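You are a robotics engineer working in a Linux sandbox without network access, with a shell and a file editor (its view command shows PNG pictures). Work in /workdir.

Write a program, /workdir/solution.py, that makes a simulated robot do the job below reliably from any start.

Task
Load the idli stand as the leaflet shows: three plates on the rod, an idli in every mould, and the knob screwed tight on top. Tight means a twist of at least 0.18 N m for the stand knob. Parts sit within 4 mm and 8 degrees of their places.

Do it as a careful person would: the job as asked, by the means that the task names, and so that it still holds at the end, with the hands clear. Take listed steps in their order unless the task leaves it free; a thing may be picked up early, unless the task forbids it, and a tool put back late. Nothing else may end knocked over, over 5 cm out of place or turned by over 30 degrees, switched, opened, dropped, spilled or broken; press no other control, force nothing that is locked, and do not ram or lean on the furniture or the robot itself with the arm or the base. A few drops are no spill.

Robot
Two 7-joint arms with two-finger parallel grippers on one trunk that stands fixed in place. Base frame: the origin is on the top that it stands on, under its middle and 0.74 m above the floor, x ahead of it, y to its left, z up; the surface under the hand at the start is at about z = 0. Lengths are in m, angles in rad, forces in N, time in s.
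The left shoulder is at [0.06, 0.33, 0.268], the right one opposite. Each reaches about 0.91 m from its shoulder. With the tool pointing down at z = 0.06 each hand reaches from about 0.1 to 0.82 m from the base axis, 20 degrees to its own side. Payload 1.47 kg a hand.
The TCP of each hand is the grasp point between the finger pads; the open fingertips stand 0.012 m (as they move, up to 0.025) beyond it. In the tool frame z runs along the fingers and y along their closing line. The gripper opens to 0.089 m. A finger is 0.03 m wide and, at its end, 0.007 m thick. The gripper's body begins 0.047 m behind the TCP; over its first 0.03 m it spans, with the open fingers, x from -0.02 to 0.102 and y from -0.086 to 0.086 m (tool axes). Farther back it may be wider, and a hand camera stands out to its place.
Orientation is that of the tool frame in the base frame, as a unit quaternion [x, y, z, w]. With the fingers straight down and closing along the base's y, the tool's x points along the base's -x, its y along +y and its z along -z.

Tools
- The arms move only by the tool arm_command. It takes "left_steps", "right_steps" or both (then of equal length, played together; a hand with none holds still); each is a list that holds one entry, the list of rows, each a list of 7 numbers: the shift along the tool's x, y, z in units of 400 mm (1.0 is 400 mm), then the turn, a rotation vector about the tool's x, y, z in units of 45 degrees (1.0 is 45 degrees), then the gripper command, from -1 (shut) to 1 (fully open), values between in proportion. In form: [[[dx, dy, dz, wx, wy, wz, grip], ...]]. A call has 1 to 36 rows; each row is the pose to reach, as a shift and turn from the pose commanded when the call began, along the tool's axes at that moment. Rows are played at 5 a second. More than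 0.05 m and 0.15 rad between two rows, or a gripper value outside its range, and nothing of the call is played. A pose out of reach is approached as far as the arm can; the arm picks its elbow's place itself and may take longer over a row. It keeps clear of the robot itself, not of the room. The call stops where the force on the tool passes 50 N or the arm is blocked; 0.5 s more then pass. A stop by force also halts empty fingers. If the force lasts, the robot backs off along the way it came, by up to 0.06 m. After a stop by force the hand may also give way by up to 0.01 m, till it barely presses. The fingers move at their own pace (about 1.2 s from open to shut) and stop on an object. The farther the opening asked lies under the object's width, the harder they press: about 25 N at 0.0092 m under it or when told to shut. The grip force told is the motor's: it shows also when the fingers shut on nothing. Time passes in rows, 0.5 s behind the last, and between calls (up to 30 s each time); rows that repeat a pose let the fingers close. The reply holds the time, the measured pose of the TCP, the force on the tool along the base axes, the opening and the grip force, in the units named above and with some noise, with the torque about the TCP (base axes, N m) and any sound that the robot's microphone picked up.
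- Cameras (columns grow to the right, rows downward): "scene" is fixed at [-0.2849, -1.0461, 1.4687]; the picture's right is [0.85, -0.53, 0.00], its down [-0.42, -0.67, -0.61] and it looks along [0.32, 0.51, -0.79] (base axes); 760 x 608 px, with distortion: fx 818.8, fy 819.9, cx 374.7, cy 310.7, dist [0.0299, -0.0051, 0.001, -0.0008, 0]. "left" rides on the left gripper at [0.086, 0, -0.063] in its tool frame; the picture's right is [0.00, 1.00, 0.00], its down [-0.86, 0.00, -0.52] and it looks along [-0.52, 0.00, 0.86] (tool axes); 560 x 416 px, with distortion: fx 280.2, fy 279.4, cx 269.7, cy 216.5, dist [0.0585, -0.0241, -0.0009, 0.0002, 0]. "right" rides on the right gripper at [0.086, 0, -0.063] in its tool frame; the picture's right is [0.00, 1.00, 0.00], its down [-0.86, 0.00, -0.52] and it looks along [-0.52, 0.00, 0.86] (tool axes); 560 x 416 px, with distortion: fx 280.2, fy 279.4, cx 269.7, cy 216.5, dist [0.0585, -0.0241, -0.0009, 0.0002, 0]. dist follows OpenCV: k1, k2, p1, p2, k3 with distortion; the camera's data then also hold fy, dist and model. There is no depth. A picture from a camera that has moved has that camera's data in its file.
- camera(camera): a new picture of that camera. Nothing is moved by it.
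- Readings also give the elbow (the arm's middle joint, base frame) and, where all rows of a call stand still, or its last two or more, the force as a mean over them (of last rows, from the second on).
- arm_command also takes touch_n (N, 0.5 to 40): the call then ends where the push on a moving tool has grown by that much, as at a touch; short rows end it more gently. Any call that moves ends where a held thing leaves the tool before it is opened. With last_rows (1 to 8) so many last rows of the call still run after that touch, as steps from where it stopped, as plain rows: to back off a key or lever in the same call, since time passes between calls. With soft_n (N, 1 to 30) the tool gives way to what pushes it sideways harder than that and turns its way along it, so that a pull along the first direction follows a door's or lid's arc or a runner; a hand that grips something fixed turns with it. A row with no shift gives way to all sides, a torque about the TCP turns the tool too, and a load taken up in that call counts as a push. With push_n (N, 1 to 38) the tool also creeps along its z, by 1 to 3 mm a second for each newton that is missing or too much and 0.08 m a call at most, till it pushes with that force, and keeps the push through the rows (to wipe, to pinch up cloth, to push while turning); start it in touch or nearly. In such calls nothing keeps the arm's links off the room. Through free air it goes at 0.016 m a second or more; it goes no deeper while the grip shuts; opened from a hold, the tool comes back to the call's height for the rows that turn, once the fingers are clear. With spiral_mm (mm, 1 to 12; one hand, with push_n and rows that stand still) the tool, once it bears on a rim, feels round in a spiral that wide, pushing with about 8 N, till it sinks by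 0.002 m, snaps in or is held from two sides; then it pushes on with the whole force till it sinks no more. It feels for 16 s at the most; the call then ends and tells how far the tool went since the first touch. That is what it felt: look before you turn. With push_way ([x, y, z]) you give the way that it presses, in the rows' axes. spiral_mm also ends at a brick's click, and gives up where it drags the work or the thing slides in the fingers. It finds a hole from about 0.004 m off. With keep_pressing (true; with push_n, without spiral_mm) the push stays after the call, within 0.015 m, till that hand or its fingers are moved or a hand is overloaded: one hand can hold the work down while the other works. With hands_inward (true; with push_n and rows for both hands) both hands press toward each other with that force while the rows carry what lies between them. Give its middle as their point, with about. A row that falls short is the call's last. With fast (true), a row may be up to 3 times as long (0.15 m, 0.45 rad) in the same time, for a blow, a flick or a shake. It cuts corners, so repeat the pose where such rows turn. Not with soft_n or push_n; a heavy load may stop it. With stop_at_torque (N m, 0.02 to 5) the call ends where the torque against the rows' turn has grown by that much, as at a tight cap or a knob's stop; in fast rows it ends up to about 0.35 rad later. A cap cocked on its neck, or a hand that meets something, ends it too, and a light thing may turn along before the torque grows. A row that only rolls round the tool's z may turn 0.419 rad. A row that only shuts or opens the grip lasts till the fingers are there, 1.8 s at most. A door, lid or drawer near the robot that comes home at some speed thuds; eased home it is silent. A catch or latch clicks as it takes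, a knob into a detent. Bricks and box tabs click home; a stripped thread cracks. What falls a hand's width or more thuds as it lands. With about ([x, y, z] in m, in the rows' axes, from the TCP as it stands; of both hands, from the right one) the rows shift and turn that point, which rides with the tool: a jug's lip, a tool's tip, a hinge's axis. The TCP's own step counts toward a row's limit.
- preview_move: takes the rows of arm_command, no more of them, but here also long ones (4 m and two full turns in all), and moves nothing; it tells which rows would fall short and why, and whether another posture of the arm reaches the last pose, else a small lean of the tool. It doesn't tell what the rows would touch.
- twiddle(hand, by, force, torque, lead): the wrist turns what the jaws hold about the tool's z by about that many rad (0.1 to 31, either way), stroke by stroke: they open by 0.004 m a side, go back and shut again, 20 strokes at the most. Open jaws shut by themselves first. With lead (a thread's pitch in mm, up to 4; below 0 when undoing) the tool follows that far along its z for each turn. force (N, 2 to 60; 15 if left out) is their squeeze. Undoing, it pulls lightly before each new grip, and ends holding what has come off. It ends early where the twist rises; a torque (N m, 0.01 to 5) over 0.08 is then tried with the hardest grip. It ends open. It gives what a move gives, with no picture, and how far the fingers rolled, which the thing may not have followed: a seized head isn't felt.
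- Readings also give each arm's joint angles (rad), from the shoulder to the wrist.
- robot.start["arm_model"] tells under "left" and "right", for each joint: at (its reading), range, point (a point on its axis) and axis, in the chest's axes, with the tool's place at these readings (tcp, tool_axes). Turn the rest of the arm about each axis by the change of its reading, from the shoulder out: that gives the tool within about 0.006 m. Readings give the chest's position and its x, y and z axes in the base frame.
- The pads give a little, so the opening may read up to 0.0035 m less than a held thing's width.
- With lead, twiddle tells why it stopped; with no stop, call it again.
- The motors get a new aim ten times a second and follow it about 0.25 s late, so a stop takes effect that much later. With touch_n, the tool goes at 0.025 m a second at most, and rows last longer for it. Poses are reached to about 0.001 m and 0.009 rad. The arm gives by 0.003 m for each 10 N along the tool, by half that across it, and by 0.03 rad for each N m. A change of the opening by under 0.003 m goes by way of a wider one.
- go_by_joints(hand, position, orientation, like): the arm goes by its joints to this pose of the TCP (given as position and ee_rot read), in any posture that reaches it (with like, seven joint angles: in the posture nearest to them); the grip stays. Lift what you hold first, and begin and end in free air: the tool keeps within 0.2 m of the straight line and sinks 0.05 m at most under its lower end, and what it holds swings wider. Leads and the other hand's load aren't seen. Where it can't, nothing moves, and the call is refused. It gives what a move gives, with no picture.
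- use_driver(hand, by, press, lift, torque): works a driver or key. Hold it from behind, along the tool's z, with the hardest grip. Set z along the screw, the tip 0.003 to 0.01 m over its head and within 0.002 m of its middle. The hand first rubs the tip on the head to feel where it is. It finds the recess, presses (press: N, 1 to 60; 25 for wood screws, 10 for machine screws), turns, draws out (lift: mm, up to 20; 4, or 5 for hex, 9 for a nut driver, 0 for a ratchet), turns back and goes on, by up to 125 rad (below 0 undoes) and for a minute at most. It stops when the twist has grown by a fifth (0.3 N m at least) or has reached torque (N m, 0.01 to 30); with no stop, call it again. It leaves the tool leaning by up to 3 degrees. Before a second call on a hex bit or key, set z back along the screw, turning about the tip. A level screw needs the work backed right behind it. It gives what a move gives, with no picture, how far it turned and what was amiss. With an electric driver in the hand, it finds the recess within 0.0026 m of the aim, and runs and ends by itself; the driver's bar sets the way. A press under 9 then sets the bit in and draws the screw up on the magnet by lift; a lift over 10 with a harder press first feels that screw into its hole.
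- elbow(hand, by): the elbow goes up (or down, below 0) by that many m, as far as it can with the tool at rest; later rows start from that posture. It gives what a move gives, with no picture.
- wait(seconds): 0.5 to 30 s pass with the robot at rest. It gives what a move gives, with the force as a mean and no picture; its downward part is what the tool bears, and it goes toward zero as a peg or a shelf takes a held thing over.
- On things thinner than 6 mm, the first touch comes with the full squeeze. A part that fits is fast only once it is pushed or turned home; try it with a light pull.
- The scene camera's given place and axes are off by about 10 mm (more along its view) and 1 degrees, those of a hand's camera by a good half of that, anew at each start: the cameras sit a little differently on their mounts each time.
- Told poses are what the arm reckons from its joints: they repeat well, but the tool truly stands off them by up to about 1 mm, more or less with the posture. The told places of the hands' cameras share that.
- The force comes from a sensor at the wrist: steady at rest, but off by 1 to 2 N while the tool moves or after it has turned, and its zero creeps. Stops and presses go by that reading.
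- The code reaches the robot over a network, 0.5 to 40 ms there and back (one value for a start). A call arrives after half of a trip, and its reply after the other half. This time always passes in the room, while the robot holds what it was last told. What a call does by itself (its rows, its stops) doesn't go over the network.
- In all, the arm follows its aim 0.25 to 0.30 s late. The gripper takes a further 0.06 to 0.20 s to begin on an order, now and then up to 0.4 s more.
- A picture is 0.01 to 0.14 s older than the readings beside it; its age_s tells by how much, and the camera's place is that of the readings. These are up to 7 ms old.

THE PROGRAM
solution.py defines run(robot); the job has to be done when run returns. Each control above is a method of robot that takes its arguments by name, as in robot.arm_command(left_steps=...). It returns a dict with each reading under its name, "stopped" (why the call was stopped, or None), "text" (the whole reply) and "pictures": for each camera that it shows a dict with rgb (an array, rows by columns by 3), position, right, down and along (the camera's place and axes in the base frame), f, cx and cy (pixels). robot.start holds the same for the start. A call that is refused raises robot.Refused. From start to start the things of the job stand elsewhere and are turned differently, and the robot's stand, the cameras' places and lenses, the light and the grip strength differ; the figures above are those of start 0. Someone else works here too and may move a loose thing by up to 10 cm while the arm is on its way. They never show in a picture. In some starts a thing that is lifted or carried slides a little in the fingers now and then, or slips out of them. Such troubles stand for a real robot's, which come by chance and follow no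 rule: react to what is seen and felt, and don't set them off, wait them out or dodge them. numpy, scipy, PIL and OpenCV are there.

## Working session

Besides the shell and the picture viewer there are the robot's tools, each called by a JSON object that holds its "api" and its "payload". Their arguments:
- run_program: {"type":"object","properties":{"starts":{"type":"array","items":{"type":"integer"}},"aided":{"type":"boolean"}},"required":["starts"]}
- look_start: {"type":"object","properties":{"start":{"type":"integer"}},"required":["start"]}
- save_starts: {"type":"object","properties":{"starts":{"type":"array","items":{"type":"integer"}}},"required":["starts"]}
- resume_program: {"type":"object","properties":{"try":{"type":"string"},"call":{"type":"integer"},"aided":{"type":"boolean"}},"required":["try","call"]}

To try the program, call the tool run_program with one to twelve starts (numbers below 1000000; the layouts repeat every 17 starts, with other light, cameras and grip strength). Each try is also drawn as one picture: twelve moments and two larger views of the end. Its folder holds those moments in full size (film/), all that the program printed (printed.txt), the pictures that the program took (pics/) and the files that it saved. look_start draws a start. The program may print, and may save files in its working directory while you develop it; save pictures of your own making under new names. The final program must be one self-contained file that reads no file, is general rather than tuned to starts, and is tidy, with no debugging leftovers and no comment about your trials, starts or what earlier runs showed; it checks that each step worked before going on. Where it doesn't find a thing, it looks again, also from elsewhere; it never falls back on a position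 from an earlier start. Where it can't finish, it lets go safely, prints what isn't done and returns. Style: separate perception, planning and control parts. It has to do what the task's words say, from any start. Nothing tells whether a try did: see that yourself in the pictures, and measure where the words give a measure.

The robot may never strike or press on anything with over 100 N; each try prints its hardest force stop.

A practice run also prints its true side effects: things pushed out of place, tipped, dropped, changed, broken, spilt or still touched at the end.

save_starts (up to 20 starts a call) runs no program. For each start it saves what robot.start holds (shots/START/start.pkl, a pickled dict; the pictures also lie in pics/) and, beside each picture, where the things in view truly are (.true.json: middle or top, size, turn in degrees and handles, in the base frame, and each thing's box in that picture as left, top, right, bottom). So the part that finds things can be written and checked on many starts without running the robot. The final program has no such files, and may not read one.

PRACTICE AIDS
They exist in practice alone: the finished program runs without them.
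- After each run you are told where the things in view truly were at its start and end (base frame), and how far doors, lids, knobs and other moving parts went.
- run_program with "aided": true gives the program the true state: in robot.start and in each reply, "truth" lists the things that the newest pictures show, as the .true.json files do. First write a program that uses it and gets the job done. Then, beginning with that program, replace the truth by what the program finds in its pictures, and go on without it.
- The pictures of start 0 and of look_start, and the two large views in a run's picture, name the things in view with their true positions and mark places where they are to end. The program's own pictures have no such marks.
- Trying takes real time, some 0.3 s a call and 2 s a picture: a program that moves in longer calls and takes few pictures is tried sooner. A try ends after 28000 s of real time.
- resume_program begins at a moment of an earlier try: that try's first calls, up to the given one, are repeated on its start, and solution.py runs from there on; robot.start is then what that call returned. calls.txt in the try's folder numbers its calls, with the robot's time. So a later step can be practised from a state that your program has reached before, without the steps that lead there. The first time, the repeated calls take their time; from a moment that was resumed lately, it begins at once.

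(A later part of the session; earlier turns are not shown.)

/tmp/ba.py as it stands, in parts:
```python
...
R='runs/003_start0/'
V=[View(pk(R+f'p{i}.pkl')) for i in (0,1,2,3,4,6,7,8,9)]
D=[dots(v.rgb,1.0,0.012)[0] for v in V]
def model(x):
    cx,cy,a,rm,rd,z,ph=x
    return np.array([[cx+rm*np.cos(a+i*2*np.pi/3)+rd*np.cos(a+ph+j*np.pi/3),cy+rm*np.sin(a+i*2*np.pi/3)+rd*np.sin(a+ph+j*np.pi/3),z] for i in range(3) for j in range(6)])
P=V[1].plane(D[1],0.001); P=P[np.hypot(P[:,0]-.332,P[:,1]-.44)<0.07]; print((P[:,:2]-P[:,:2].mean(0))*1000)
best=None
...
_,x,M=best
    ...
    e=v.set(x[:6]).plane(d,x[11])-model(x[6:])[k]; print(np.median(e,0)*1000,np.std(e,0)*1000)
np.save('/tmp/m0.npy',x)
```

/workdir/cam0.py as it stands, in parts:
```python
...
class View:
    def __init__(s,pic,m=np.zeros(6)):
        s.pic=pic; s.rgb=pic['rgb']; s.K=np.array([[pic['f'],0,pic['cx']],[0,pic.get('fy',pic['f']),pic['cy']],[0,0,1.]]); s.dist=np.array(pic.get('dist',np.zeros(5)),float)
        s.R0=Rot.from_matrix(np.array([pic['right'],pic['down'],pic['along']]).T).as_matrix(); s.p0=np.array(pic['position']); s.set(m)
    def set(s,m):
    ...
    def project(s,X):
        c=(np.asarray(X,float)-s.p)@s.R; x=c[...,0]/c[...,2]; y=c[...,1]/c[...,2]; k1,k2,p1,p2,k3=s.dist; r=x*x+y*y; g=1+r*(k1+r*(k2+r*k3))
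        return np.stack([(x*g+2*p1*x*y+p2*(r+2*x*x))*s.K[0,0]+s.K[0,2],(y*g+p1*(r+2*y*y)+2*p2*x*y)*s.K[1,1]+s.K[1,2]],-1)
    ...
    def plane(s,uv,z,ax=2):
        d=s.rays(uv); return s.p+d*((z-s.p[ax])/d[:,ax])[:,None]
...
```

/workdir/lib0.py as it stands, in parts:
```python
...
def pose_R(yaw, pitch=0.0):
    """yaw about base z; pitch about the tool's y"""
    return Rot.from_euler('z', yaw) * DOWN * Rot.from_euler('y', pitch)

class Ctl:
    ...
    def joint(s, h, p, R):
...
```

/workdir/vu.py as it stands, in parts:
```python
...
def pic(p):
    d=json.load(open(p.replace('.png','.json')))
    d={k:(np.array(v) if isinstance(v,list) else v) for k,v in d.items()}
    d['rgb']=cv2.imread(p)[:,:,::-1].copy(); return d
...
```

View /workdir/v/a.png

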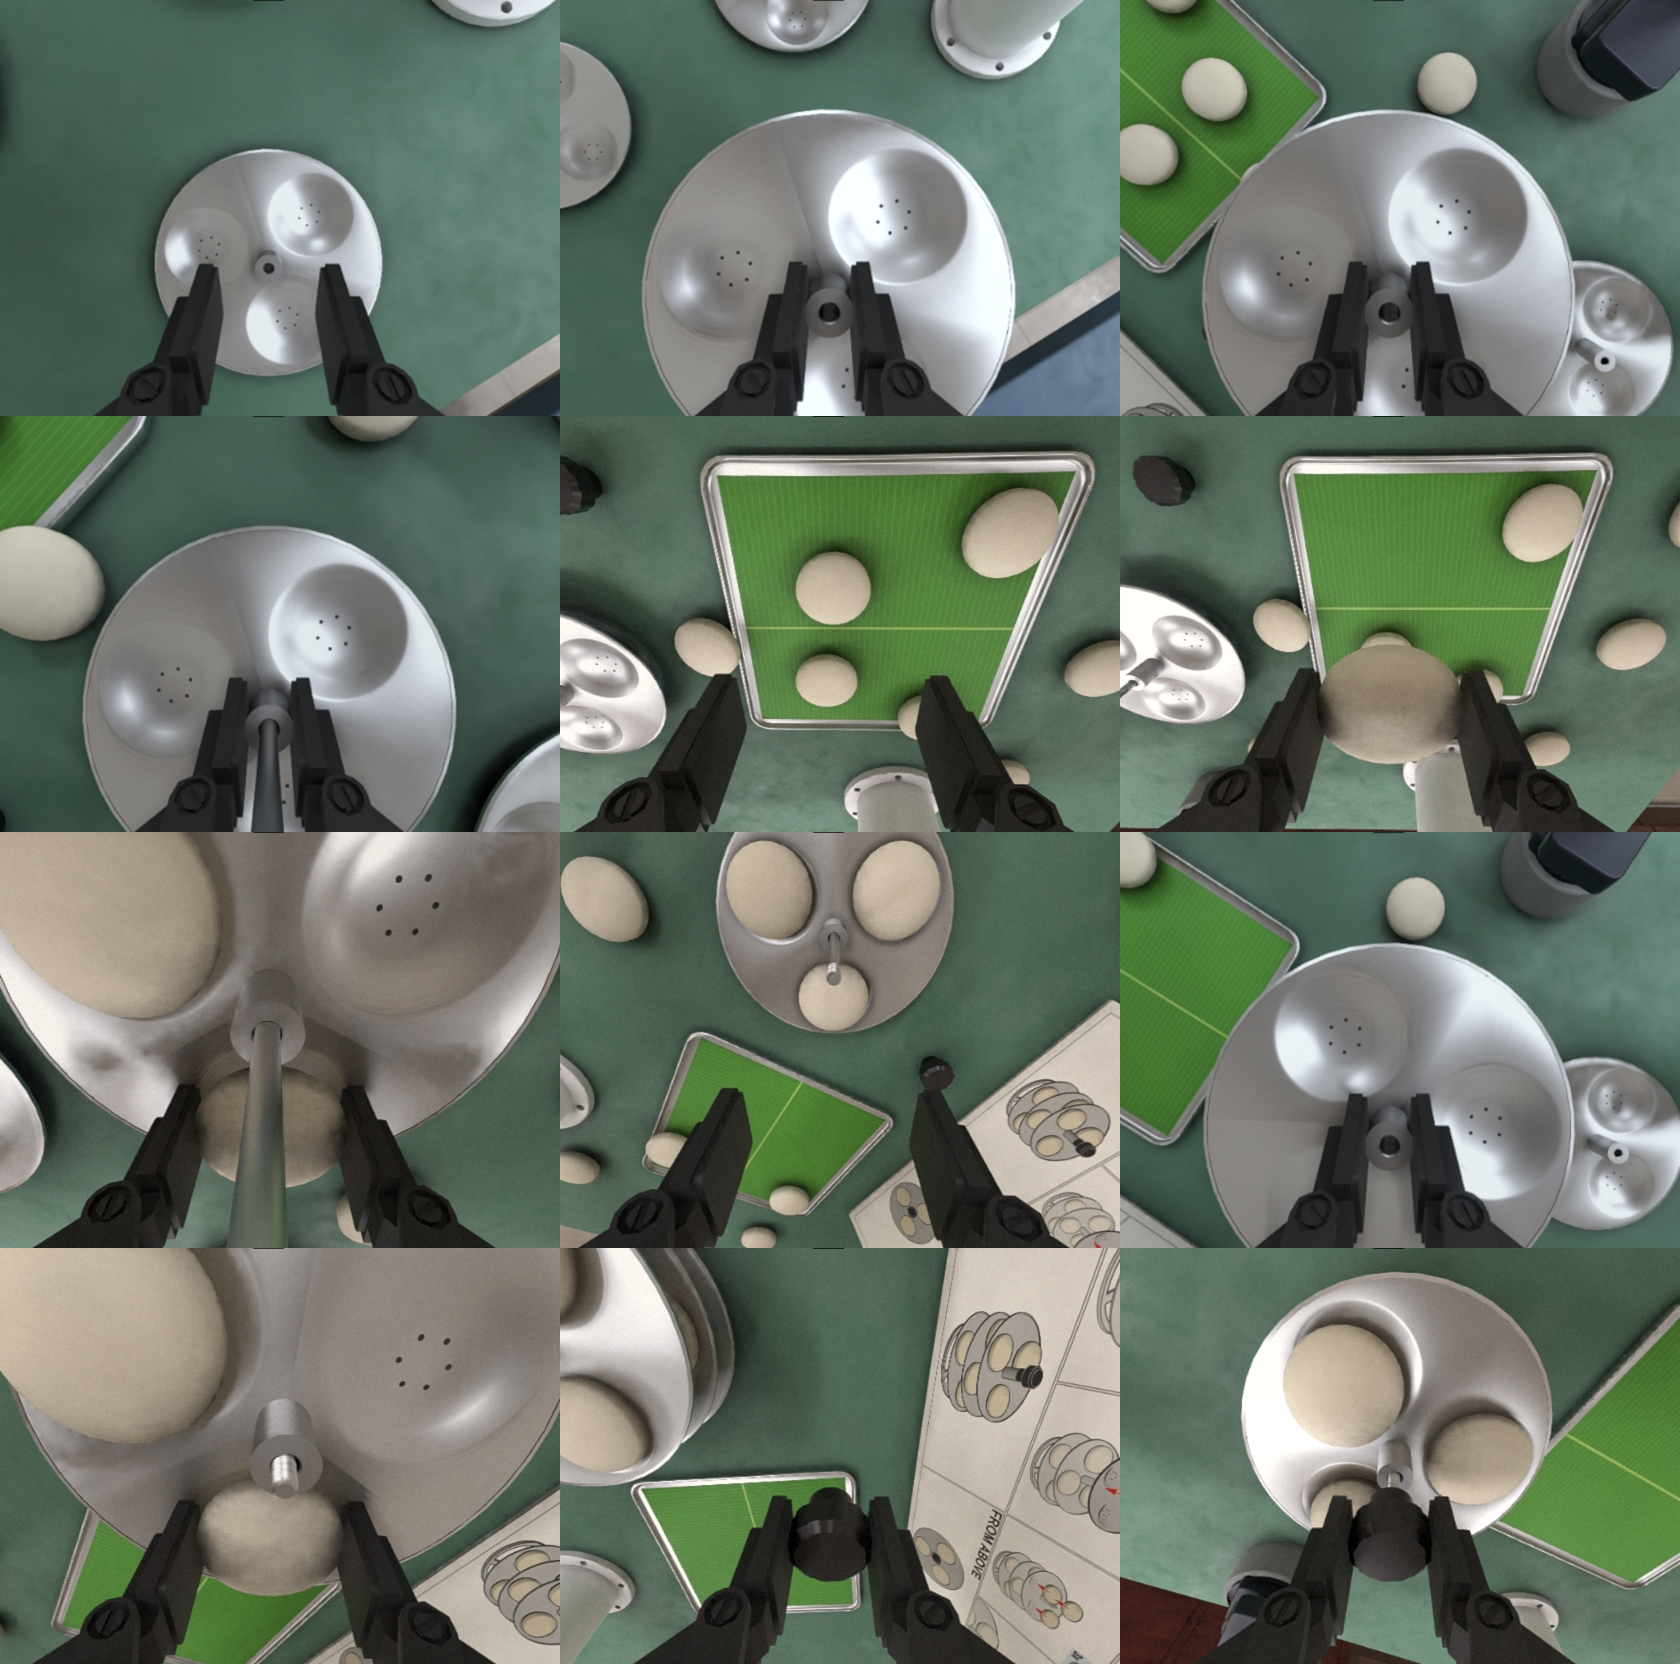

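```bash
cd /workdir && cat > /tmp/ba2.py <<'E'
exec(open('/tmp/ba.py').read().replace("print((P[:,:2]-P[:,:2].mean(0))*1000)","").replace("np.save('/tmp/m0.npy',x)",""))
print('--- from readings')
Rc=np.array([[0,1,0],[-0.856,0,-0.517],[-0.517,0,0.856]]).T
for mode in ('reading','cmd'):
  for i,v in zip((0,1,2,3,4,6,7,8,9),V):
    d=pickle.load(open(R+f'p{i}.pkl','rb')); r=d['reading']
    p,q=(r['left_position'],r['left_ee_rot']) if mode=='reading' else d['cmd']
    Rt=Rot.from_quat(q).as_matrix()
    pc=np.array(v.pic['position'])
    print(mode,np.round(Rt.T@(pc-p)*1000,2), np.round((pc-p-Rt@[0.0862,-0.00015,-0.0635])*1000,2), q if mode=='reading' else '')
    v.p0=np.array(p)+Rt@[0.0862,-0.00015,-0.0635]; v.R0=Rot.from_matrix(Rt@Rc).as_matrix()
  f=lambda x:np.concatenate([(v.set(x[:6]).project(model(x[6:]))[k]-d).ravel() for v,(k,d) in zip(V,M)])
  r=least_squares(f,x,loss='soft_l1',x_scale=0.001); x=r.x
  print(np.median(np.abs(r.fun)),x[:3]*1000,np.degrees(x[3:6]))
  for v,(k,d) in zip(V,M):
    e=v.set(x[:6]).plane(d,x[11])-model(x[6:])[k]; print(np.median(e,0)*1000)
print(pickle.load(open(R+'p0.pkl','rb'))['text']); print(pickle.load(open(R+'p0.pkl','rb'))['reading']['text']); print({k:v for k,v in V[0].pic.items() if k!='rgb'})
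E
python3 /tmp/ba2.py; python3 -c "
import pickle,numpy as np
P=np.array([[*(d:=pickle.load(open(f'shots/{i}/start.pkl','rb')))['left_position'],*d['right_position'],*d['left_ee_rot'],*d['right_ee_rot'],d['chest position'][2]] for i in range(57)])
np.set_printoptions(precision=3,suppress=True,linewidth=200);print(P.min(0));print(P.max(0))"
```

```text
[16, 11, 14, 13, 15, 13, 12, 18, 16] 2.241188145750044 [ 2.045  4.54  -0.706] [ 1.301  0.222 -1.763] [331.441 441.489  47.302   7.279   4.094] [76.821  0.756]
[18, 18, 18, 18, 18, 18, 18, 18, 18] 0.1219911939595022 [ 0.132 -2.015  1.014] [-0.227  0.159  0.398] [332.456 440.316  46.858   7.976   3.643] [74.593 30.074]
[ 0.152 -0.015 -0.   ] [0.048 0.063 0.   ]
[-0.095  0.006 -0.   ] [0.054 0.031 0.   ]
[ 0.036  0.109 -0.   ] [0.082 0.091 0.   ]
[ 0.19  -0.153 -0.   ] [0.247 0.318 0.   ]
[-0.17  -0.045 -0.   ] [0.05  0.034 0.   ]
[ 0.045  0.017 -0.   ] [0.09  0.089 0.   ]
[-0.036 -0.061 -0.   ] [0.056 0.05  0.   ]
[-0.023  0.168 -0.   ] [0.088 0.063 0.   ]
[-0.104  0.108 -0.   ] [1.363 1.102 0.   ]
--- from readings
reading [ 85.34   0.02 -63.48] [ 0.32  0.81 -0.01] [-0.478, 0.878, 0.001, 0.002]
reading [ 85.9    0.3  -63.83] [-0.15  0.6   0.13] [-0.46, 0.847, -0.127, -0.233]
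reading [ 85.59  -0.33 -63.95] [-0.15  0.62  0.45] [0.867, -0.498, 0.001, 0.0]
reading [ 86.3  -0.6 -63.3] [ 0.1   0.45 -0.2 ] [1.0, 0.0, 0.0, 0.0]
reading [ 86.42  -0.53 -63.37] [0.25 0.39 0.  ] [0.964, 0.002, 0.267, 0.0]
reading [ 86.75  -0.18 -63.44] [ 0.2   0.52 -0.06] [0.837, 0.547, -0.001, 0.001]
reading [ 86.71   0.45 -63.56] [0.06 0.79 0.06] [0.382, 0.924, 0.0, 0.001]
reading [ 86.51   0.95 -63.32] [ 0.53  1.03 -0.08] [0.378, 0.914, 0.057, -0.136]
reading [ 85.8   -0.52 -63.6 ] [-0.35  0.37  0.21] [0.989, 0.002, -0.15, -0.001]
0.11845662062772533 [-0.094 -2.785  1.217] [-0.335  0.248 -0.002]
[0.101 0.192 0.   ]
[ 0.075 -0.096  0.   ]
[ 0.054 -0.101  0.   ]
[-0.05  -0.064  0.   ]
[-0.168 -0.146  0.   ]
[0.163 0.007 0.   ]
[-0.031 -0.007  0.   ]
[-0.167  0.166 -0.   ]
[0.016 0.23  0.   ]
cmd [ 85.64   0.39 -63.2 ] [-0.15  0.76 -0.3 ] 
cmd [ 85.8    0.28 -63.12] [-0.28  0.36 -0.53] 
cmd [ 85.34  -0.19 -63.38] [-0.4   0.76 -0.12] 
cmd [ 86.51  -0.6  -63.28] [ 0.31  0.45 -0.22] 
cmd [ 86.2   -1.2  -64.05] [-0.28  1.05  0.47] 
cmd [ 87.22   0.09 -63.28] [ 0.63  0.83 -0.22] 
cmd [ 86.64   0.2  -63.18] [-0.07  0.56 -0.32] 
cmd [ 86.93   0.63 -62.88] [-0.08  1.18 -0.37] 
cmd [ 86.09  -1.4  -63.35] [-0.15  1.25 -0.12] 
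0.21701699693402077 [ 0.471 -3.501  2.378] [-0.637  0.054  0.099]
[ 0.183 -0.248  0.   ]
[0.123 0.035 0.   ]
[-0.1    0.235  0.   ]
[-0.128  0.026  0.   ]
[ 0.067 -0.34   0.   ]
[-0.041  0.169  0.   ]
[0.032 0.292 0.   ]
[-0.164 -0.092  0.   ]
[-0.103 -0.356  0.   ]
taken
time_s: 14.3
left_position: [0.3225, 0.4254, 0.1283]
left_ee_rot: [-0.478, 0.878, 0.001, 0.002]
left_contact_force: [1.4, 0.4, 1.8]
left_mean force: [1.31, 0.47, 1.79]
left_moment: [-0.07, 0.23, 0.02]
left_opening: 0.089
left_gripper_force: 0.1
left_joint angles: [-0.37, -0.532, 0.024, 2.838, 0.014, 0.833, -2.503]
left_elbow: [-0.0362, 0.2908, 0.5471]
right_position: [0.3, -0.4999, 0.3005]
right_ee_rot: [1.0, -0.003, 0.001, -0.001]
right_contact_force: [0.0, 1.4, 6.4]
right_mean force: [-0.19, 1.46, 6.3]
right_moment: [-0.35, -0.08, -0.07]
right_opening: 0.089
right_gripper_force: 0.1
right_joint angles: [-0.597, -0.641, -0.016, 2.396, -0.007, 1.384, -0.604]
right_elbow: [-0.0501, -0.2559, 0.5341]
chest position: [0.0, 0.0, 0.2682]
chest axes: [[1.0, 0.0, 0.0], [0.0, 1.0, 0.0], [0.0, 0.0, 1.0]]
{'position': array([0.276, 0.353, 0.191]), 'right': array([-0.839,  0.544, -0.001]), 'down': array([0.464, 0.717, 0.52 ]), 'along': array([ 0.283,  0.436, -0.854]), 'f': 280.2, 'cx': 269.7, 'cy': 216.5, 'fy': 279.4, 'dist': array([ 0.059, -0.024, -0.001,  0.   ,  0.   ]), 'model': 'radial', 'age_s': 0.096}
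[ 0.346 -0.072  0.225  0.068 -0.73   0.248 -0.002  1.    -0.002 -0.002 -0.003  1.    -0.001 -0.002  0.268]
[0.502 0.446 0.354 0.49  0.026 0.356 0.001 1.    0.001 0.001 0.002 1.    0.002 0.002 0.268]
```

```bash
cd /workdir && cat kin.py lib0.py > solution.py && cat >> solution.py <<'E'

def run(robot):
    c = Ctl(robot); pi=np.pi
    def go(h,deg):
        sg=1 if h=='left' else -1; az=np.radians(deg)*sg
        p=[0.06+0.42*np.cos(az),0.33*sg+0.42*np.sin(az),0.40]
        return c.joint(h,p,pose_R(az+pi,0.45))
    order=sorted(('left','right'),key=lambda h:-abs(c.p[h][1]))
    for h in order: go(h,60)
    for h in ('left','right'):
        for k,deg in enumerate((60,10,-40)):
            if k: go(h,deg)
            rd=robot.wait(seconds=0.5); r=robot.camera(camera=h); r['reading']=rd
            pickle.dump(r,open(f's_{h}{k}.pkl','wb'))
        go(h,60)
    s={k:v for k,v in robot.start.items()}; pickle.dump(s,open('start.pkl','wb'))
import builtins
_p=print
def print(*a,**k):
    if 'REFUSED' in a or a[-1]: _p(*a)
E
```

```text
(no output)
```

{"api": "run_program", "payload": {"starts": [57,58,59,60,61,62], "aided": true}}

```text
start 57: the program crashed; ended at 4 s after 1 calls; force stops 0; side effects: none; picture: runs/012_start57/film.png
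truly, at the start (base frame, m): idli stand foot middle [0.223, -0.008, 0.072], turned 9.0 degrees; idli plate middle [0.291, 0.179, 0.019], turned -88.0 degrees; frozen idli middle [0.337, -0.136, 0.013], turned -92.0 degrees; frozen idli middle [0.181, -0.399, 0.013], turned 162.0 degrees; frozen idli middle [0.342, -0.453, 0.013], turned 61.0 degrees; idli plate middle [0.526, 0.18, 0.019], turned -68.0 degrees; frozen idli middle [0.368, -0.212, 0.017], turned -90.0 degrees; frozen idli middle [0.368, -0.32, 0.017], turned -13.0 degrees; frozen idli middle [0.42, -0.027, 0.013], turned 145.0 degrees; idli plate middle [0.37, 0.484, 0.019], turned -90.0 degrees; frozen idli middle [0.446, -0.212, 0.017], turned -90.0 degrees; frozen idli middle [0.47, -0.293, 0.017], turned 44.0 degrees; frozen idli middle [0.162, -0.216, 0.013], turned 147.0 degrees; stand knob middle [0.486, -0.105, 0.015], turned -26.0 degrees; steel tray middle [0.368, -0.29, 0.005], turned -90.0 degrees; idli stand leaflet middle [0.673, -0.182, 0.133], turned -90.0 degrees
truly, at the end (base frame, m): idli stand foot middle [0.223, -0.008, 0.072], turned 9.0 degrees; idli plate middle [0.291, 0.179, 0.019], turned -88.0 degrees; frozen idli middle [0.337, -0.136, 0.013], turned -92.0 degrees; frozen idli middle [0.181, -0.399, 0.013], turned 162.0 degrees; frozen idli middle [0.342, -0.453, 0.013], turned 61.0 degrees; idli plate middle [0.526, 0.18, 0.019], turned -68.0 degrees; frozen idli middle [0.368, -0.212, 0.017], turned -90.0 degrees; frozen idli middle [0.368, -0.32, 0.017], turned -13.0 degrees; frozen idli middle [0.42, -0.027, 0.013], turned 145.0 degrees; idli plate middle [0.37, 0.484, 0.019], turned -90.0 degrees; frozen idli middle [0.446, -0.212, 0.017], turned -90.0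 degrees; frozen idli middle [0.47, -0.293, 0.017], turned 44.0 degrees; frozen idli middle [0.162, -0.216, 0.013], turned 147.0 degrees; stand knob middle [0.486, -0.105, 0.015], turned -26.0 degrees; idli stand leaflet middle [0.673, -0.182, 0.133], turned -90.0 degrees
Traceback (most recent call last):
  File "solution.py", line 93, in run
    for h in order: go(h,60)
                    ~~^^^^^^
  File "solution.py", line 91, in go
    return c.joint(h,p,pose_R(az+pi,0.45))
           ~~~~~~~^^^^^^^^^^^^^^^^^^^^^^^^
  File "solution.py", line 77, in joint
    print(h,'J t',r['time_s'],'err',np.round((np.array(r[h+'_position'])-p)*1000,1),'like',np.round(best[1],2),'got',r[h+'_joint angles'],r['stopped'])
    ~~~~~^^^^^^^^^^^^^^^^^^^^^^^^^^^^^^^^^^^^^^^^^^^^^^^^^^^^^^^^^^^^^^^^^^^^^^^^^^^^^^^^^^^^^^^^^^^^^^^^^^^^^^^^^^^^^^^^^^^^^^^^^^^^^^^^^^^^^^^^^^^^^^
  File "solution.py", line 104, in print
    if 'REFUSED' in a or a[-1]: _p(*a)
       ^^^^^^^^^^^^^^
ValueError: The truth value of an array with more than one element is ambiguous. Use a.any() or a.all()

start 58: the program crashed; ended at 3 s after 1 calls; force stops 0; side effects: none; picture: runs/012_start58/film.png
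truly, at the start (base frame, m): idli stand foot middle [0.255, -0.259, 0.072], turned 15.0 degrees; idli plate middle [0.197, -0.043, 0.019], turned 58.0 degrees; frozen idli middle [0.099, -0.531, 0.013], turned -162.0 degrees; frozen idli middle [0.298, -0.708, 0.013], turned -83.0 degrees; frozen idli middle [0.291, -0.427, 0.017], turned -70.0 degrees; idli plate middle [0.448, -0.018, 0.019], turned -38.0 degrees; frozen idli middle [0.452, -0.21, 0.013], turned -57.0 degrees; frozen idli middle [0.191, -0.401, 0.013], turned 148.0 degrees; frozen idli middle [0.43, -0.413, 0.017], turned 159.0 degrees; idli plate middle [0.541, 0.221, 0.019], turned 76.0 degrees; frozen idli middle [0.514, -0.399, 0.015], turned 88.0 degrees; frozen idli middle [0.446, -0.49, 0.017], turned -90.0 degrees; frozen idli middle [0.484, -0.678, 0.013], turned -57.0 degrees; stand knob middle [0.5, -0.309, 0.015], turned 68.0 degrees
truly, at the end (base frame, m): idli stand foot middle [0.255, -0.259, 0.072], turned 15.0 degrees; idli plate middle [0.197, -0.043, 0.019], turned 58.0 degrees; frozen idli middle [0.099, -0.531, 0.013], turned -162.0 degrees; frozen idli middle [0.298, -0.708, 0.013], turned -83.0 degrees; frozen idli middle [0.291, -0.427, 0.017], turned -70.0 degrees; idli plate middle [0.448, -0.018, 0.019], turned -38.0 degrees; frozen idli middle [0.452, -0.21, 0.013], turned -57.0 degrees; frozen idli middle [0.191, -0.401, 0.013], turned 148.0 degrees; frozen idli middle [0.43, -0.413, 0.017], turned 159.0 degrees; idli plate middle [0.541, 0.221, 0.019], turned 76.0 degrees; frozen idli middle [0.514, -0.399, 0.015], turned 88.0 degrees; frozen idli middle [0.446, -0.49, 0.017], turned -90.0 degrees; frozen idli middle [0.484, -0.678, 0.013], turned -57.0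 degrees; stand knob middle [0.5, -0.309, 0.015], turned 68.0 degrees
Traceback (most recent call last):
  File "solution.py", line 93, in run
    for h in order: go(h,60)
                    ~~^^^^^^
  File "solution.py", line 91, in go
    return c.joint(h,p,pose_R(az+pi,0.45))
           ~~~~~~~^^^^^^^^^^^^^^^^^^^^^^^^
  File "solution.py", line 77, in joint
    print(h,'J t',r['time_s'],'err',np.round((np.array(r[h+'_position'])-p)*1000,1),'like',np.round(best[1],2),'got',r[h+'_joint angles'],r['stopped'])
    ~~~~~^^^^^^^^^^^^^^^^^^^^^^^^^^^^^^^^^^^^^^^^^^^^^^^^^^^^^^^^^^^^^^^^^^^^^^^^^^^^^^^^^^^^^^^^^^^^^^^^^^^^^^^^^^^^^^^^^^^^^^^^^^^^^^^^^^^^^^^^^^^^^^
  File "solution.py", line 104, in print
    if 'REFUSED' in a or a[-1]: _p(*a)
       ^^^^^^^^^^^^^^
ValueError: The truth value of an array with more than one element is ambiguous. Use a.any() or a.all()

start 59: the program crashed; ended at 4 s after 1 calls; force stops 0; side effects: none; picture: runs/012_start59/film.png
truly, at the start (base frame, m): idli stand foot middle [0.346, -0.044, 0.072], turned 1.0 degrees; idli plate middle [0.226, 0.202, 0.019], turned -175.0 degrees; frozen idli middle [0.116, -0.091, 0.013], turned -9.0 degrees; frozen idli middle [0.458, -0.211, 0.017], turned 51.0 degrees; frozen idli middle [0.171, -0.464, 0.013], turned -20.0 degrees; idli plate middle [0.477, 0.206, 0.019], turned 78.0 degrees; frozen idli middle [0.371, -0.296, 0.017], turned -174.0 degrees; frozen idli middle [0.144, -0.207, 0.013], turned -78.0 degrees; frozen idli middle [0.258, -0.481, 0.013], turned 80.0 degrees; idli plate middle [0.328, 0.434, 0.019], turned 82.0 degrees; frozen idli middle [0.209, -0.11, 0.013], turned -53.0 degrees; frozen idli middle [0.491, 0.005, 0.013], turned -5.0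 degrees; frozen idli middle [0.47, -0.377, 0.017], turned 151.0 degrees; stand knob middle [0.226, -0.014, 0.015], turned -124.0 degrees; steel tray middle [0.368, -0.29, 0.005], turned -90.0 degrees; idli stand leaflet middle [0.655, -0.16, 0.133], turned -94.0 degrees
truly, at the end (base frame, m): idli stand foot middle [0.346, -0.044, 0.072], turned 1.0 degrees; idli plate middle [0.226, 0.202, 0.019], turned -175.0 degrees; frozen idli middle [0.116, -0.091, 0.013], turned -9.0 degrees; frozen idli middle [0.458, -0.211, 0.017], turned 51.0 degrees; frozen idli middle [0.171, -0.464, 0.013], turned -20.0 degrees; idli plate middle [0.477, 0.206, 0.019], turned 78.0 degrees; frozen idli middle [0.371, -0.296, 0.017], turned -174.0 degrees; frozen idli middle [0.144, -0.207, 0.013], turned -78.0 degrees; frozen idli middle [0.258, -0.481, 0.013], turned 80.0 degrees; idli plate middle [0.328, 0.434, 0.019], turned 82.0 degrees; frozen idli middle [0.209, -0.11, 0.013], turned -53.0 degrees; frozen idli middle [0.491, 0.005, 0.013], turned -5.0 degrees; frozen idli middle [0.47, -0.377, 0.017], turned 151.0 degrees; stand knob middle [0.226, -0.014, 0.015], turned -124.0 degrees; idli stand leaflet middle [0.655, -0.16, 0.133], turned -94.0 degrees
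Traceback (most recent call last):
  File "solution.py", line 93, in run
    for h in order: go(h,60)
                    ~~^^^^^^
  File "solution.py", line 91, in go
    return c.joint(h,p,pose_R(az+pi,0.45))
           ~~~~~~~^^^^^^^^^^^^^^^^^^^^^^^^
  File "solution.py", line 77, in joint
    print(h,'J t',r['time_s'],'err',np.round((np.array(r[h+'_position'])-p)*1000,1),'like',np.round(best[1],2),'got',r[h+'_joint angles'],r['stopped'])
    ~~~~~^^^^^^^^^^^^^^^^^^^^^^^^^^^^^^^^^^^^^^^^^^^^^^^^^^^^^^^^^^^^^^^^^^^^^^^^^^^^^^^^^^^^^^^^^^^^^^^^^^^^^^^^^^^^^^^^^^^^^^^^^^^^^^^^^^^^^^^^^^^^^^
  File "solution.py", line 104, in print
    if 'REFUSED' in a or a[-1]: _p(*a)
       ^^^^^^^^^^^^^^
ValueError: The truth value of an array with more than one element is ambiguous. Use a.any() or a.all()

start 60: the program crashed; ended at 4 s after 1 calls; force stops 0; side effects: none; picture: runs/012_start60/film.png
truly, at the start (base frame, m): idli stand foot middle [0.242, 0.007, 0.072], turned -97.0 degrees; idli plate middle [0.284, 0.193, 0.019], turned -93.0 degrees; frozen idli middle [0.354, -0.196, 0.017], turned 119.0 degrees; frozen idli middle [0.452, -0.218, 0.017], turned 105.0 degrees; frozen idli middle [0.211, -0.48, 0.013], turned 154.0 degrees; idli plate middle [0.498, 0.18, 0.019], turned -50.0 degrees; frozen idli middle [0.524, -0.31, 0.013], turned -2.0 degrees; frozen idli middle [0.503, -0.092, 0.013], turned -17.0 degrees; frozen idli middle [0.389, -0.449, 0.013], turned 29.0 degrees; idli plate middle [0.268, 0.472, 0.019], turned -158.0 degrees; frozen idli middle [0.174, -0.28, 0.013], turned -99.0 degrees; frozen idli middle [0.514, -0.395, 0.015], turned -2.0 degrees; stand knob middle [0.378, -0.087, 0.015], turned 146.0 degrees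; steel tray middle [0.368, -0.29, 0.005], turned -90.0 degrees; idli stand leaflet middle [0.667, -0.163, 0.133], turned -90.0 degrees
truly, at the end (base frame, m): idli stand foot middle [0.242, 0.007, 0.072], turned -97.0 degrees; idli plate middle [0.284, 0.193, 0.019], turned -93.0 degrees; frozen idli middle [0.354, -0.196, 0.017], turned 119.0 degrees; frozen idli middle [0.452, -0.218, 0.017], turned 105.0 degrees; frozen idli middle [0.211, -0.48, 0.013], turned 154.0 degrees; idli plate middle [0.498, 0.18, 0.019], turned -50.0 degrees; frozen idli middle [0.524, -0.31, 0.013], turned -2.0 degrees; frozen idli middle [0.503, -0.092, 0.013], turned -17.0 degrees; frozen idli middle [0.389, -0.449, 0.013], turned 29.0 degrees; idli plate middle [0.268, 0.472, 0.019], turned -158.0 degrees; frozen idli middle [0.174, -0.28, 0.013], turned -99.0 degrees; frozen idli middle [0.514, -0.395, 0.015], turned -2.0 degrees; stand knob middle [0.378, -0.087, 0.015], turned 146.0 degrees; idli stand leaflet middle [0.667, -0.163, 0.133], turned -90.0 degrees
Traceback (most recent call last):
  File "solution.py", line 93, in run
    for h in order: go(h,60)
                    ~~^^^^^^
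  File "solution.py", line 91, in go
    return c.joint(h,p,pose_R(az+pi,0.45))
           ~~~~~~~^^^^^^^^^^^^^^^^^^^^^^^^
  File "solution.py", line 77, in joint
    print(h,'J t',r['time_s'],'err',np.round((np.array(r[h+'_position'])-p)*1000,1),'like',np.round(best[1],2),'got',r[h+'_joint angles'],r['stopped'])
    ~~~~~^^^^^^^^^^^^^^^^^^^^^^^^^^^^^^^^^^^^^^^^^^^^^^^^^^^^^^^^^^^^^^^^^^^^^^^^^^^^^^^^^^^^^^^^^^^^^^^^^^^^^^^^^^^^^^^^^^^^^^^^^^^^^^^^^^^^^^^^^^^^^^
  File "solution.py", line 104, in print
    if 'REFUSED' in a or a[-1]: _p(*a)
       ^^^^^^^^^^^^^^
ValueError: The truth value of an array with more than one element is ambiguous. Use a.any() or a.all()

start 61: the program crashed; ended at 4 s after 1 calls; force stops 0; side effects: none; picture: runs/012_start61/film.png
truly, at the start (base frame, m): idli stand foot middle [0.338, -0.04, 0.072], turned -88.0 degrees; idli plate middle [0.269, 0.174, 0.019], turned -108.0 degrees; frozen idli middle [0.29, -0.212, 0.017], turned -90.0 degrees; frozen idli middle [0.178, -0.296, 0.013], turned 155.0 degrees; frozen idli middle [0.184, -0.097, 0.013], turned 124.0 degrees; idli plate middle [0.521, 0.174, 0.019], turned -59.0 degrees; frozen idli middle [0.368, -0.212, 0.017], turned -90.0 degrees; frozen idli middle [0.374, -0.351, 0.017], turned -106.0 degrees; frozen idli middle [0.188, -0.437, 0.013], turned 122.0 degrees; idli plate middle [0.331, 0.433, 0.019], turned -55.0 degrees; frozen idli middle [0.514, -0.264, 0.015], turned 126.0 degrees; frozen idli middle [0.475, -0.082, 0.013], turned -59.0 degrees; frozen idli middle [0.382, -0.468, 0.013], turned 149.0 degrees; stand knob middle [0.213, 0.005, 0.015], turned 159.0 degrees; steel tray middle [0.368, -0.29, 0.005], turned -90.0 degrees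; idli stand leaflet middle [0.67, -0.187, 0.133], turned -88.0 degrees
truly, at the end (base frame, m): idli stand foot middle [0.338, -0.04, 0.072], turned -88.0 degrees; idli plate middle [0.269, 0.174, 0.019], turned -108.0 degrees; frozen idli middle [0.29, -0.212, 0.017], turned -90.0 degrees; frozen idli middle [0.178, -0.296, 0.013], turned 155.0 degrees; frozen idli middle [0.184, -0.097, 0.013], turned 124.0 degrees; idli plate middle [0.521, 0.174, 0.019], turned -59.0 degrees; frozen idli middle [0.368, -0.212, 0.017], turned -90.0 degrees; frozen idli middle [0.374, -0.351, 0.017], turned -106.0 degrees; frozen idli middle [0.188, -0.437, 0.013], turned 122.0 degrees; idli plate middle [0.331, 0.433, 0.019], turned -55.0 degrees; frozen idli middle [0.514, -0.264, 0.015], turned 126.0 degrees; frozen idli middle [0.475, -0.082, 0.013], turned -59.0 degrees; frozen idli middle [0.382, -0.468, 0.013], turned 149.0 degrees; stand knob middle [0.213, 0.005, 0.015], turned 159.0 degrees; idli stand leaflet middle [0.67, -0.187, 0.133], turned -88.0 degrees
Traceback (most recent call last):
  File "solution.py", line 93, in run
    for h in order: go(h,60)
                    ~~^^^^^^
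  File "solution.py", line 91, in go
    return c.joint(h,p,pose_R(az+pi,0.45))
           ~~~~~~~^^^^^^^^^^^^^^^^^^^^^^^^
  File "solution.py", line 77, in joint
    print(h,'J t',r['time_s'],'err',np.round((np.array(r[h+'_position'])-p)*1000,1),'like',np.round(best[1],2),'got',r[h+'_joint angles'],r['stopped'])
    ~~~~~^^^^^^^^^^^^^^^^^^^^^^^^^^^^^^^^^^^^^^^^^^^^^^^^^^^^^^^^^^^^^^^^^^^^^^^^^^^^^^^^^^^^^^^^^^^^^^^^^^^^^^^^^^^^^^^^^^^^^^^^^^^^^^^^^^^^^^^^^^^^^^
  File "solution.py", line 104, in print
    if 'REFUSED' in a or a[-1]: _p(*a)
       ^^^^^^^^^^^^^^
ValueError: The truth value of an array with more than one element is ambiguous. Use a.any() or a.all()

start 62: the program crashed; ended at 4 s after 1 calls; force stops 0; side effects: none; picture: runs/012_start62/film.png
truly, at the start (base frame, m): idli stand foot middle [0.195, 0.149, 0.072], turned 168.0 degrees; idli plate middle [0.273, 0.345, 0.019], turned -102.0 degrees; frozen idli middle [0.39, 0.193, 0.013], turned 92.0 degrees; frozen idli middle [0.185, -0.234, 0.013], turned -16.0 degrees; frozen idli middle [0.209, -0.028, 0.013], turned 19.0 degrees; idli plate middle [0.533, 0.386, 0.019], turned -40.0 degrees; frozen idli middle [0.363, -0.043, 0.017], turned 102.0 degrees; frozen idli middle [0.361, -0.166, 0.017], turned 180.0 degrees; frozen idli middle [0.411, 0.092, 0.013], turned 179.0 degrees; idli plate middle [0.421, 0.647, 0.019], turned 151.0 degrees; frozen idli middle [0.127, -0.146, 0.013], turned 101.0 degrees; frozen idli middle [0.331, -0.248, 0.013], turned 109.0 degrees; frozen idli middle [0.501, -0.267, 0.013], turned -62.0 degrees; stand knob middle [0.481, 0.167, 0.015], turned -15.0 degrees; steel tray middle [0.368, -0.09, 0.005], turned -90.0 degrees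; idli stand leaflet middle [0.662, 0.05, 0.133], turned -90.0 degrees
truly, at the end (base frame, m): idli stand foot middle [0.195, 0.149, 0.072], turned 168.0 degrees; idli plate middle [0.273, 0.345, 0.019], turned -102.0 degrees; frozen idli middle [0.39, 0.193, 0.013], turned 92.0 degrees; frozen idli middle [0.209, -0.028, 0.013], turned 19.0 degrees; idli plate middle [0.533, 0.386, 0.019], turned -40.0 degrees; frozen idli middle [0.363, -0.043, 0.017], turned 102.0 degrees; frozen idli middle [0.361, -0.166, 0.017], turned 180.0 degrees; frozen idli middle [0.411, 0.092, 0.013], turned 179.0 degrees; idli plate middle [0.421, 0.647, 0.019], turned 151.0 degrees; frozen idli middle [0.127, -0.146, 0.013], turned 101.0 degrees; frozen idli middle [0.331, -0.248, 0.013], turned 109.0 degrees; frozen idli middle [0.501, -0.267, 0.013], turned -62.0 degrees; stand knob middle [0.481, 0.167, 0.015], turned -15.0 degrees; steel tray middle [0.368, -0.09, 0.005], turned -90.0 degrees; idli stand leaflet middle [0.662, 0.05, 0.133], turned -90.0 degrees
Traceback (most recent call last):
  File "solution.py", line 93, in run
    for h in order: go(h,60)
                    ~~^^^^^^
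  File "solution.py", line 91, in go
    return c.joint(h,p,pose_R(az+pi,0.45))
           ~~~~~~~^^^^^^^^^^^^^^^^^^^^^^^^
  File "solution.py", line 77, in joint
    print(h,'J t',r['time_s'],'err',np.round((np.array(r[h+'_position'])-p)*1000,1),'like',np.round(best[1],2),'got',r[h+'_joint angles'],r['stopped'])
    ~~~~~^^^^^^^^^^^^^^^^^^^^^^^^^^^^^^^^^^^^^^^^^^^^^^^^^^^^^^^^^^^^^^^^^^^^^^^^^^^^^^^^^^^^^^^^^^^^^^^^^^^^^^^^^^^^^^^^^^^^^^^^^^^^^^^^^^^^^^^^^^^^^^
  File "solution.py", line 104, in print
    if 'REFUSED' in a or a[-1]: _p(*a)
       ^^^^^^^^^^^^^^
ValueError: The truth value of an array with more than one element is ambiguous. Use a.any() or a.all()
```

```bash
cd /workdir && python3 - <<'E'
s=open('solution.py').read()
s=s.replace("if 'REFUSED' in a or a[-1]: _p(*a)","if a[0]=='REFUSED' or a[-1]: _p(*a)")
open('solution.py','w').write(s)
E
```

```text
(no output)
```

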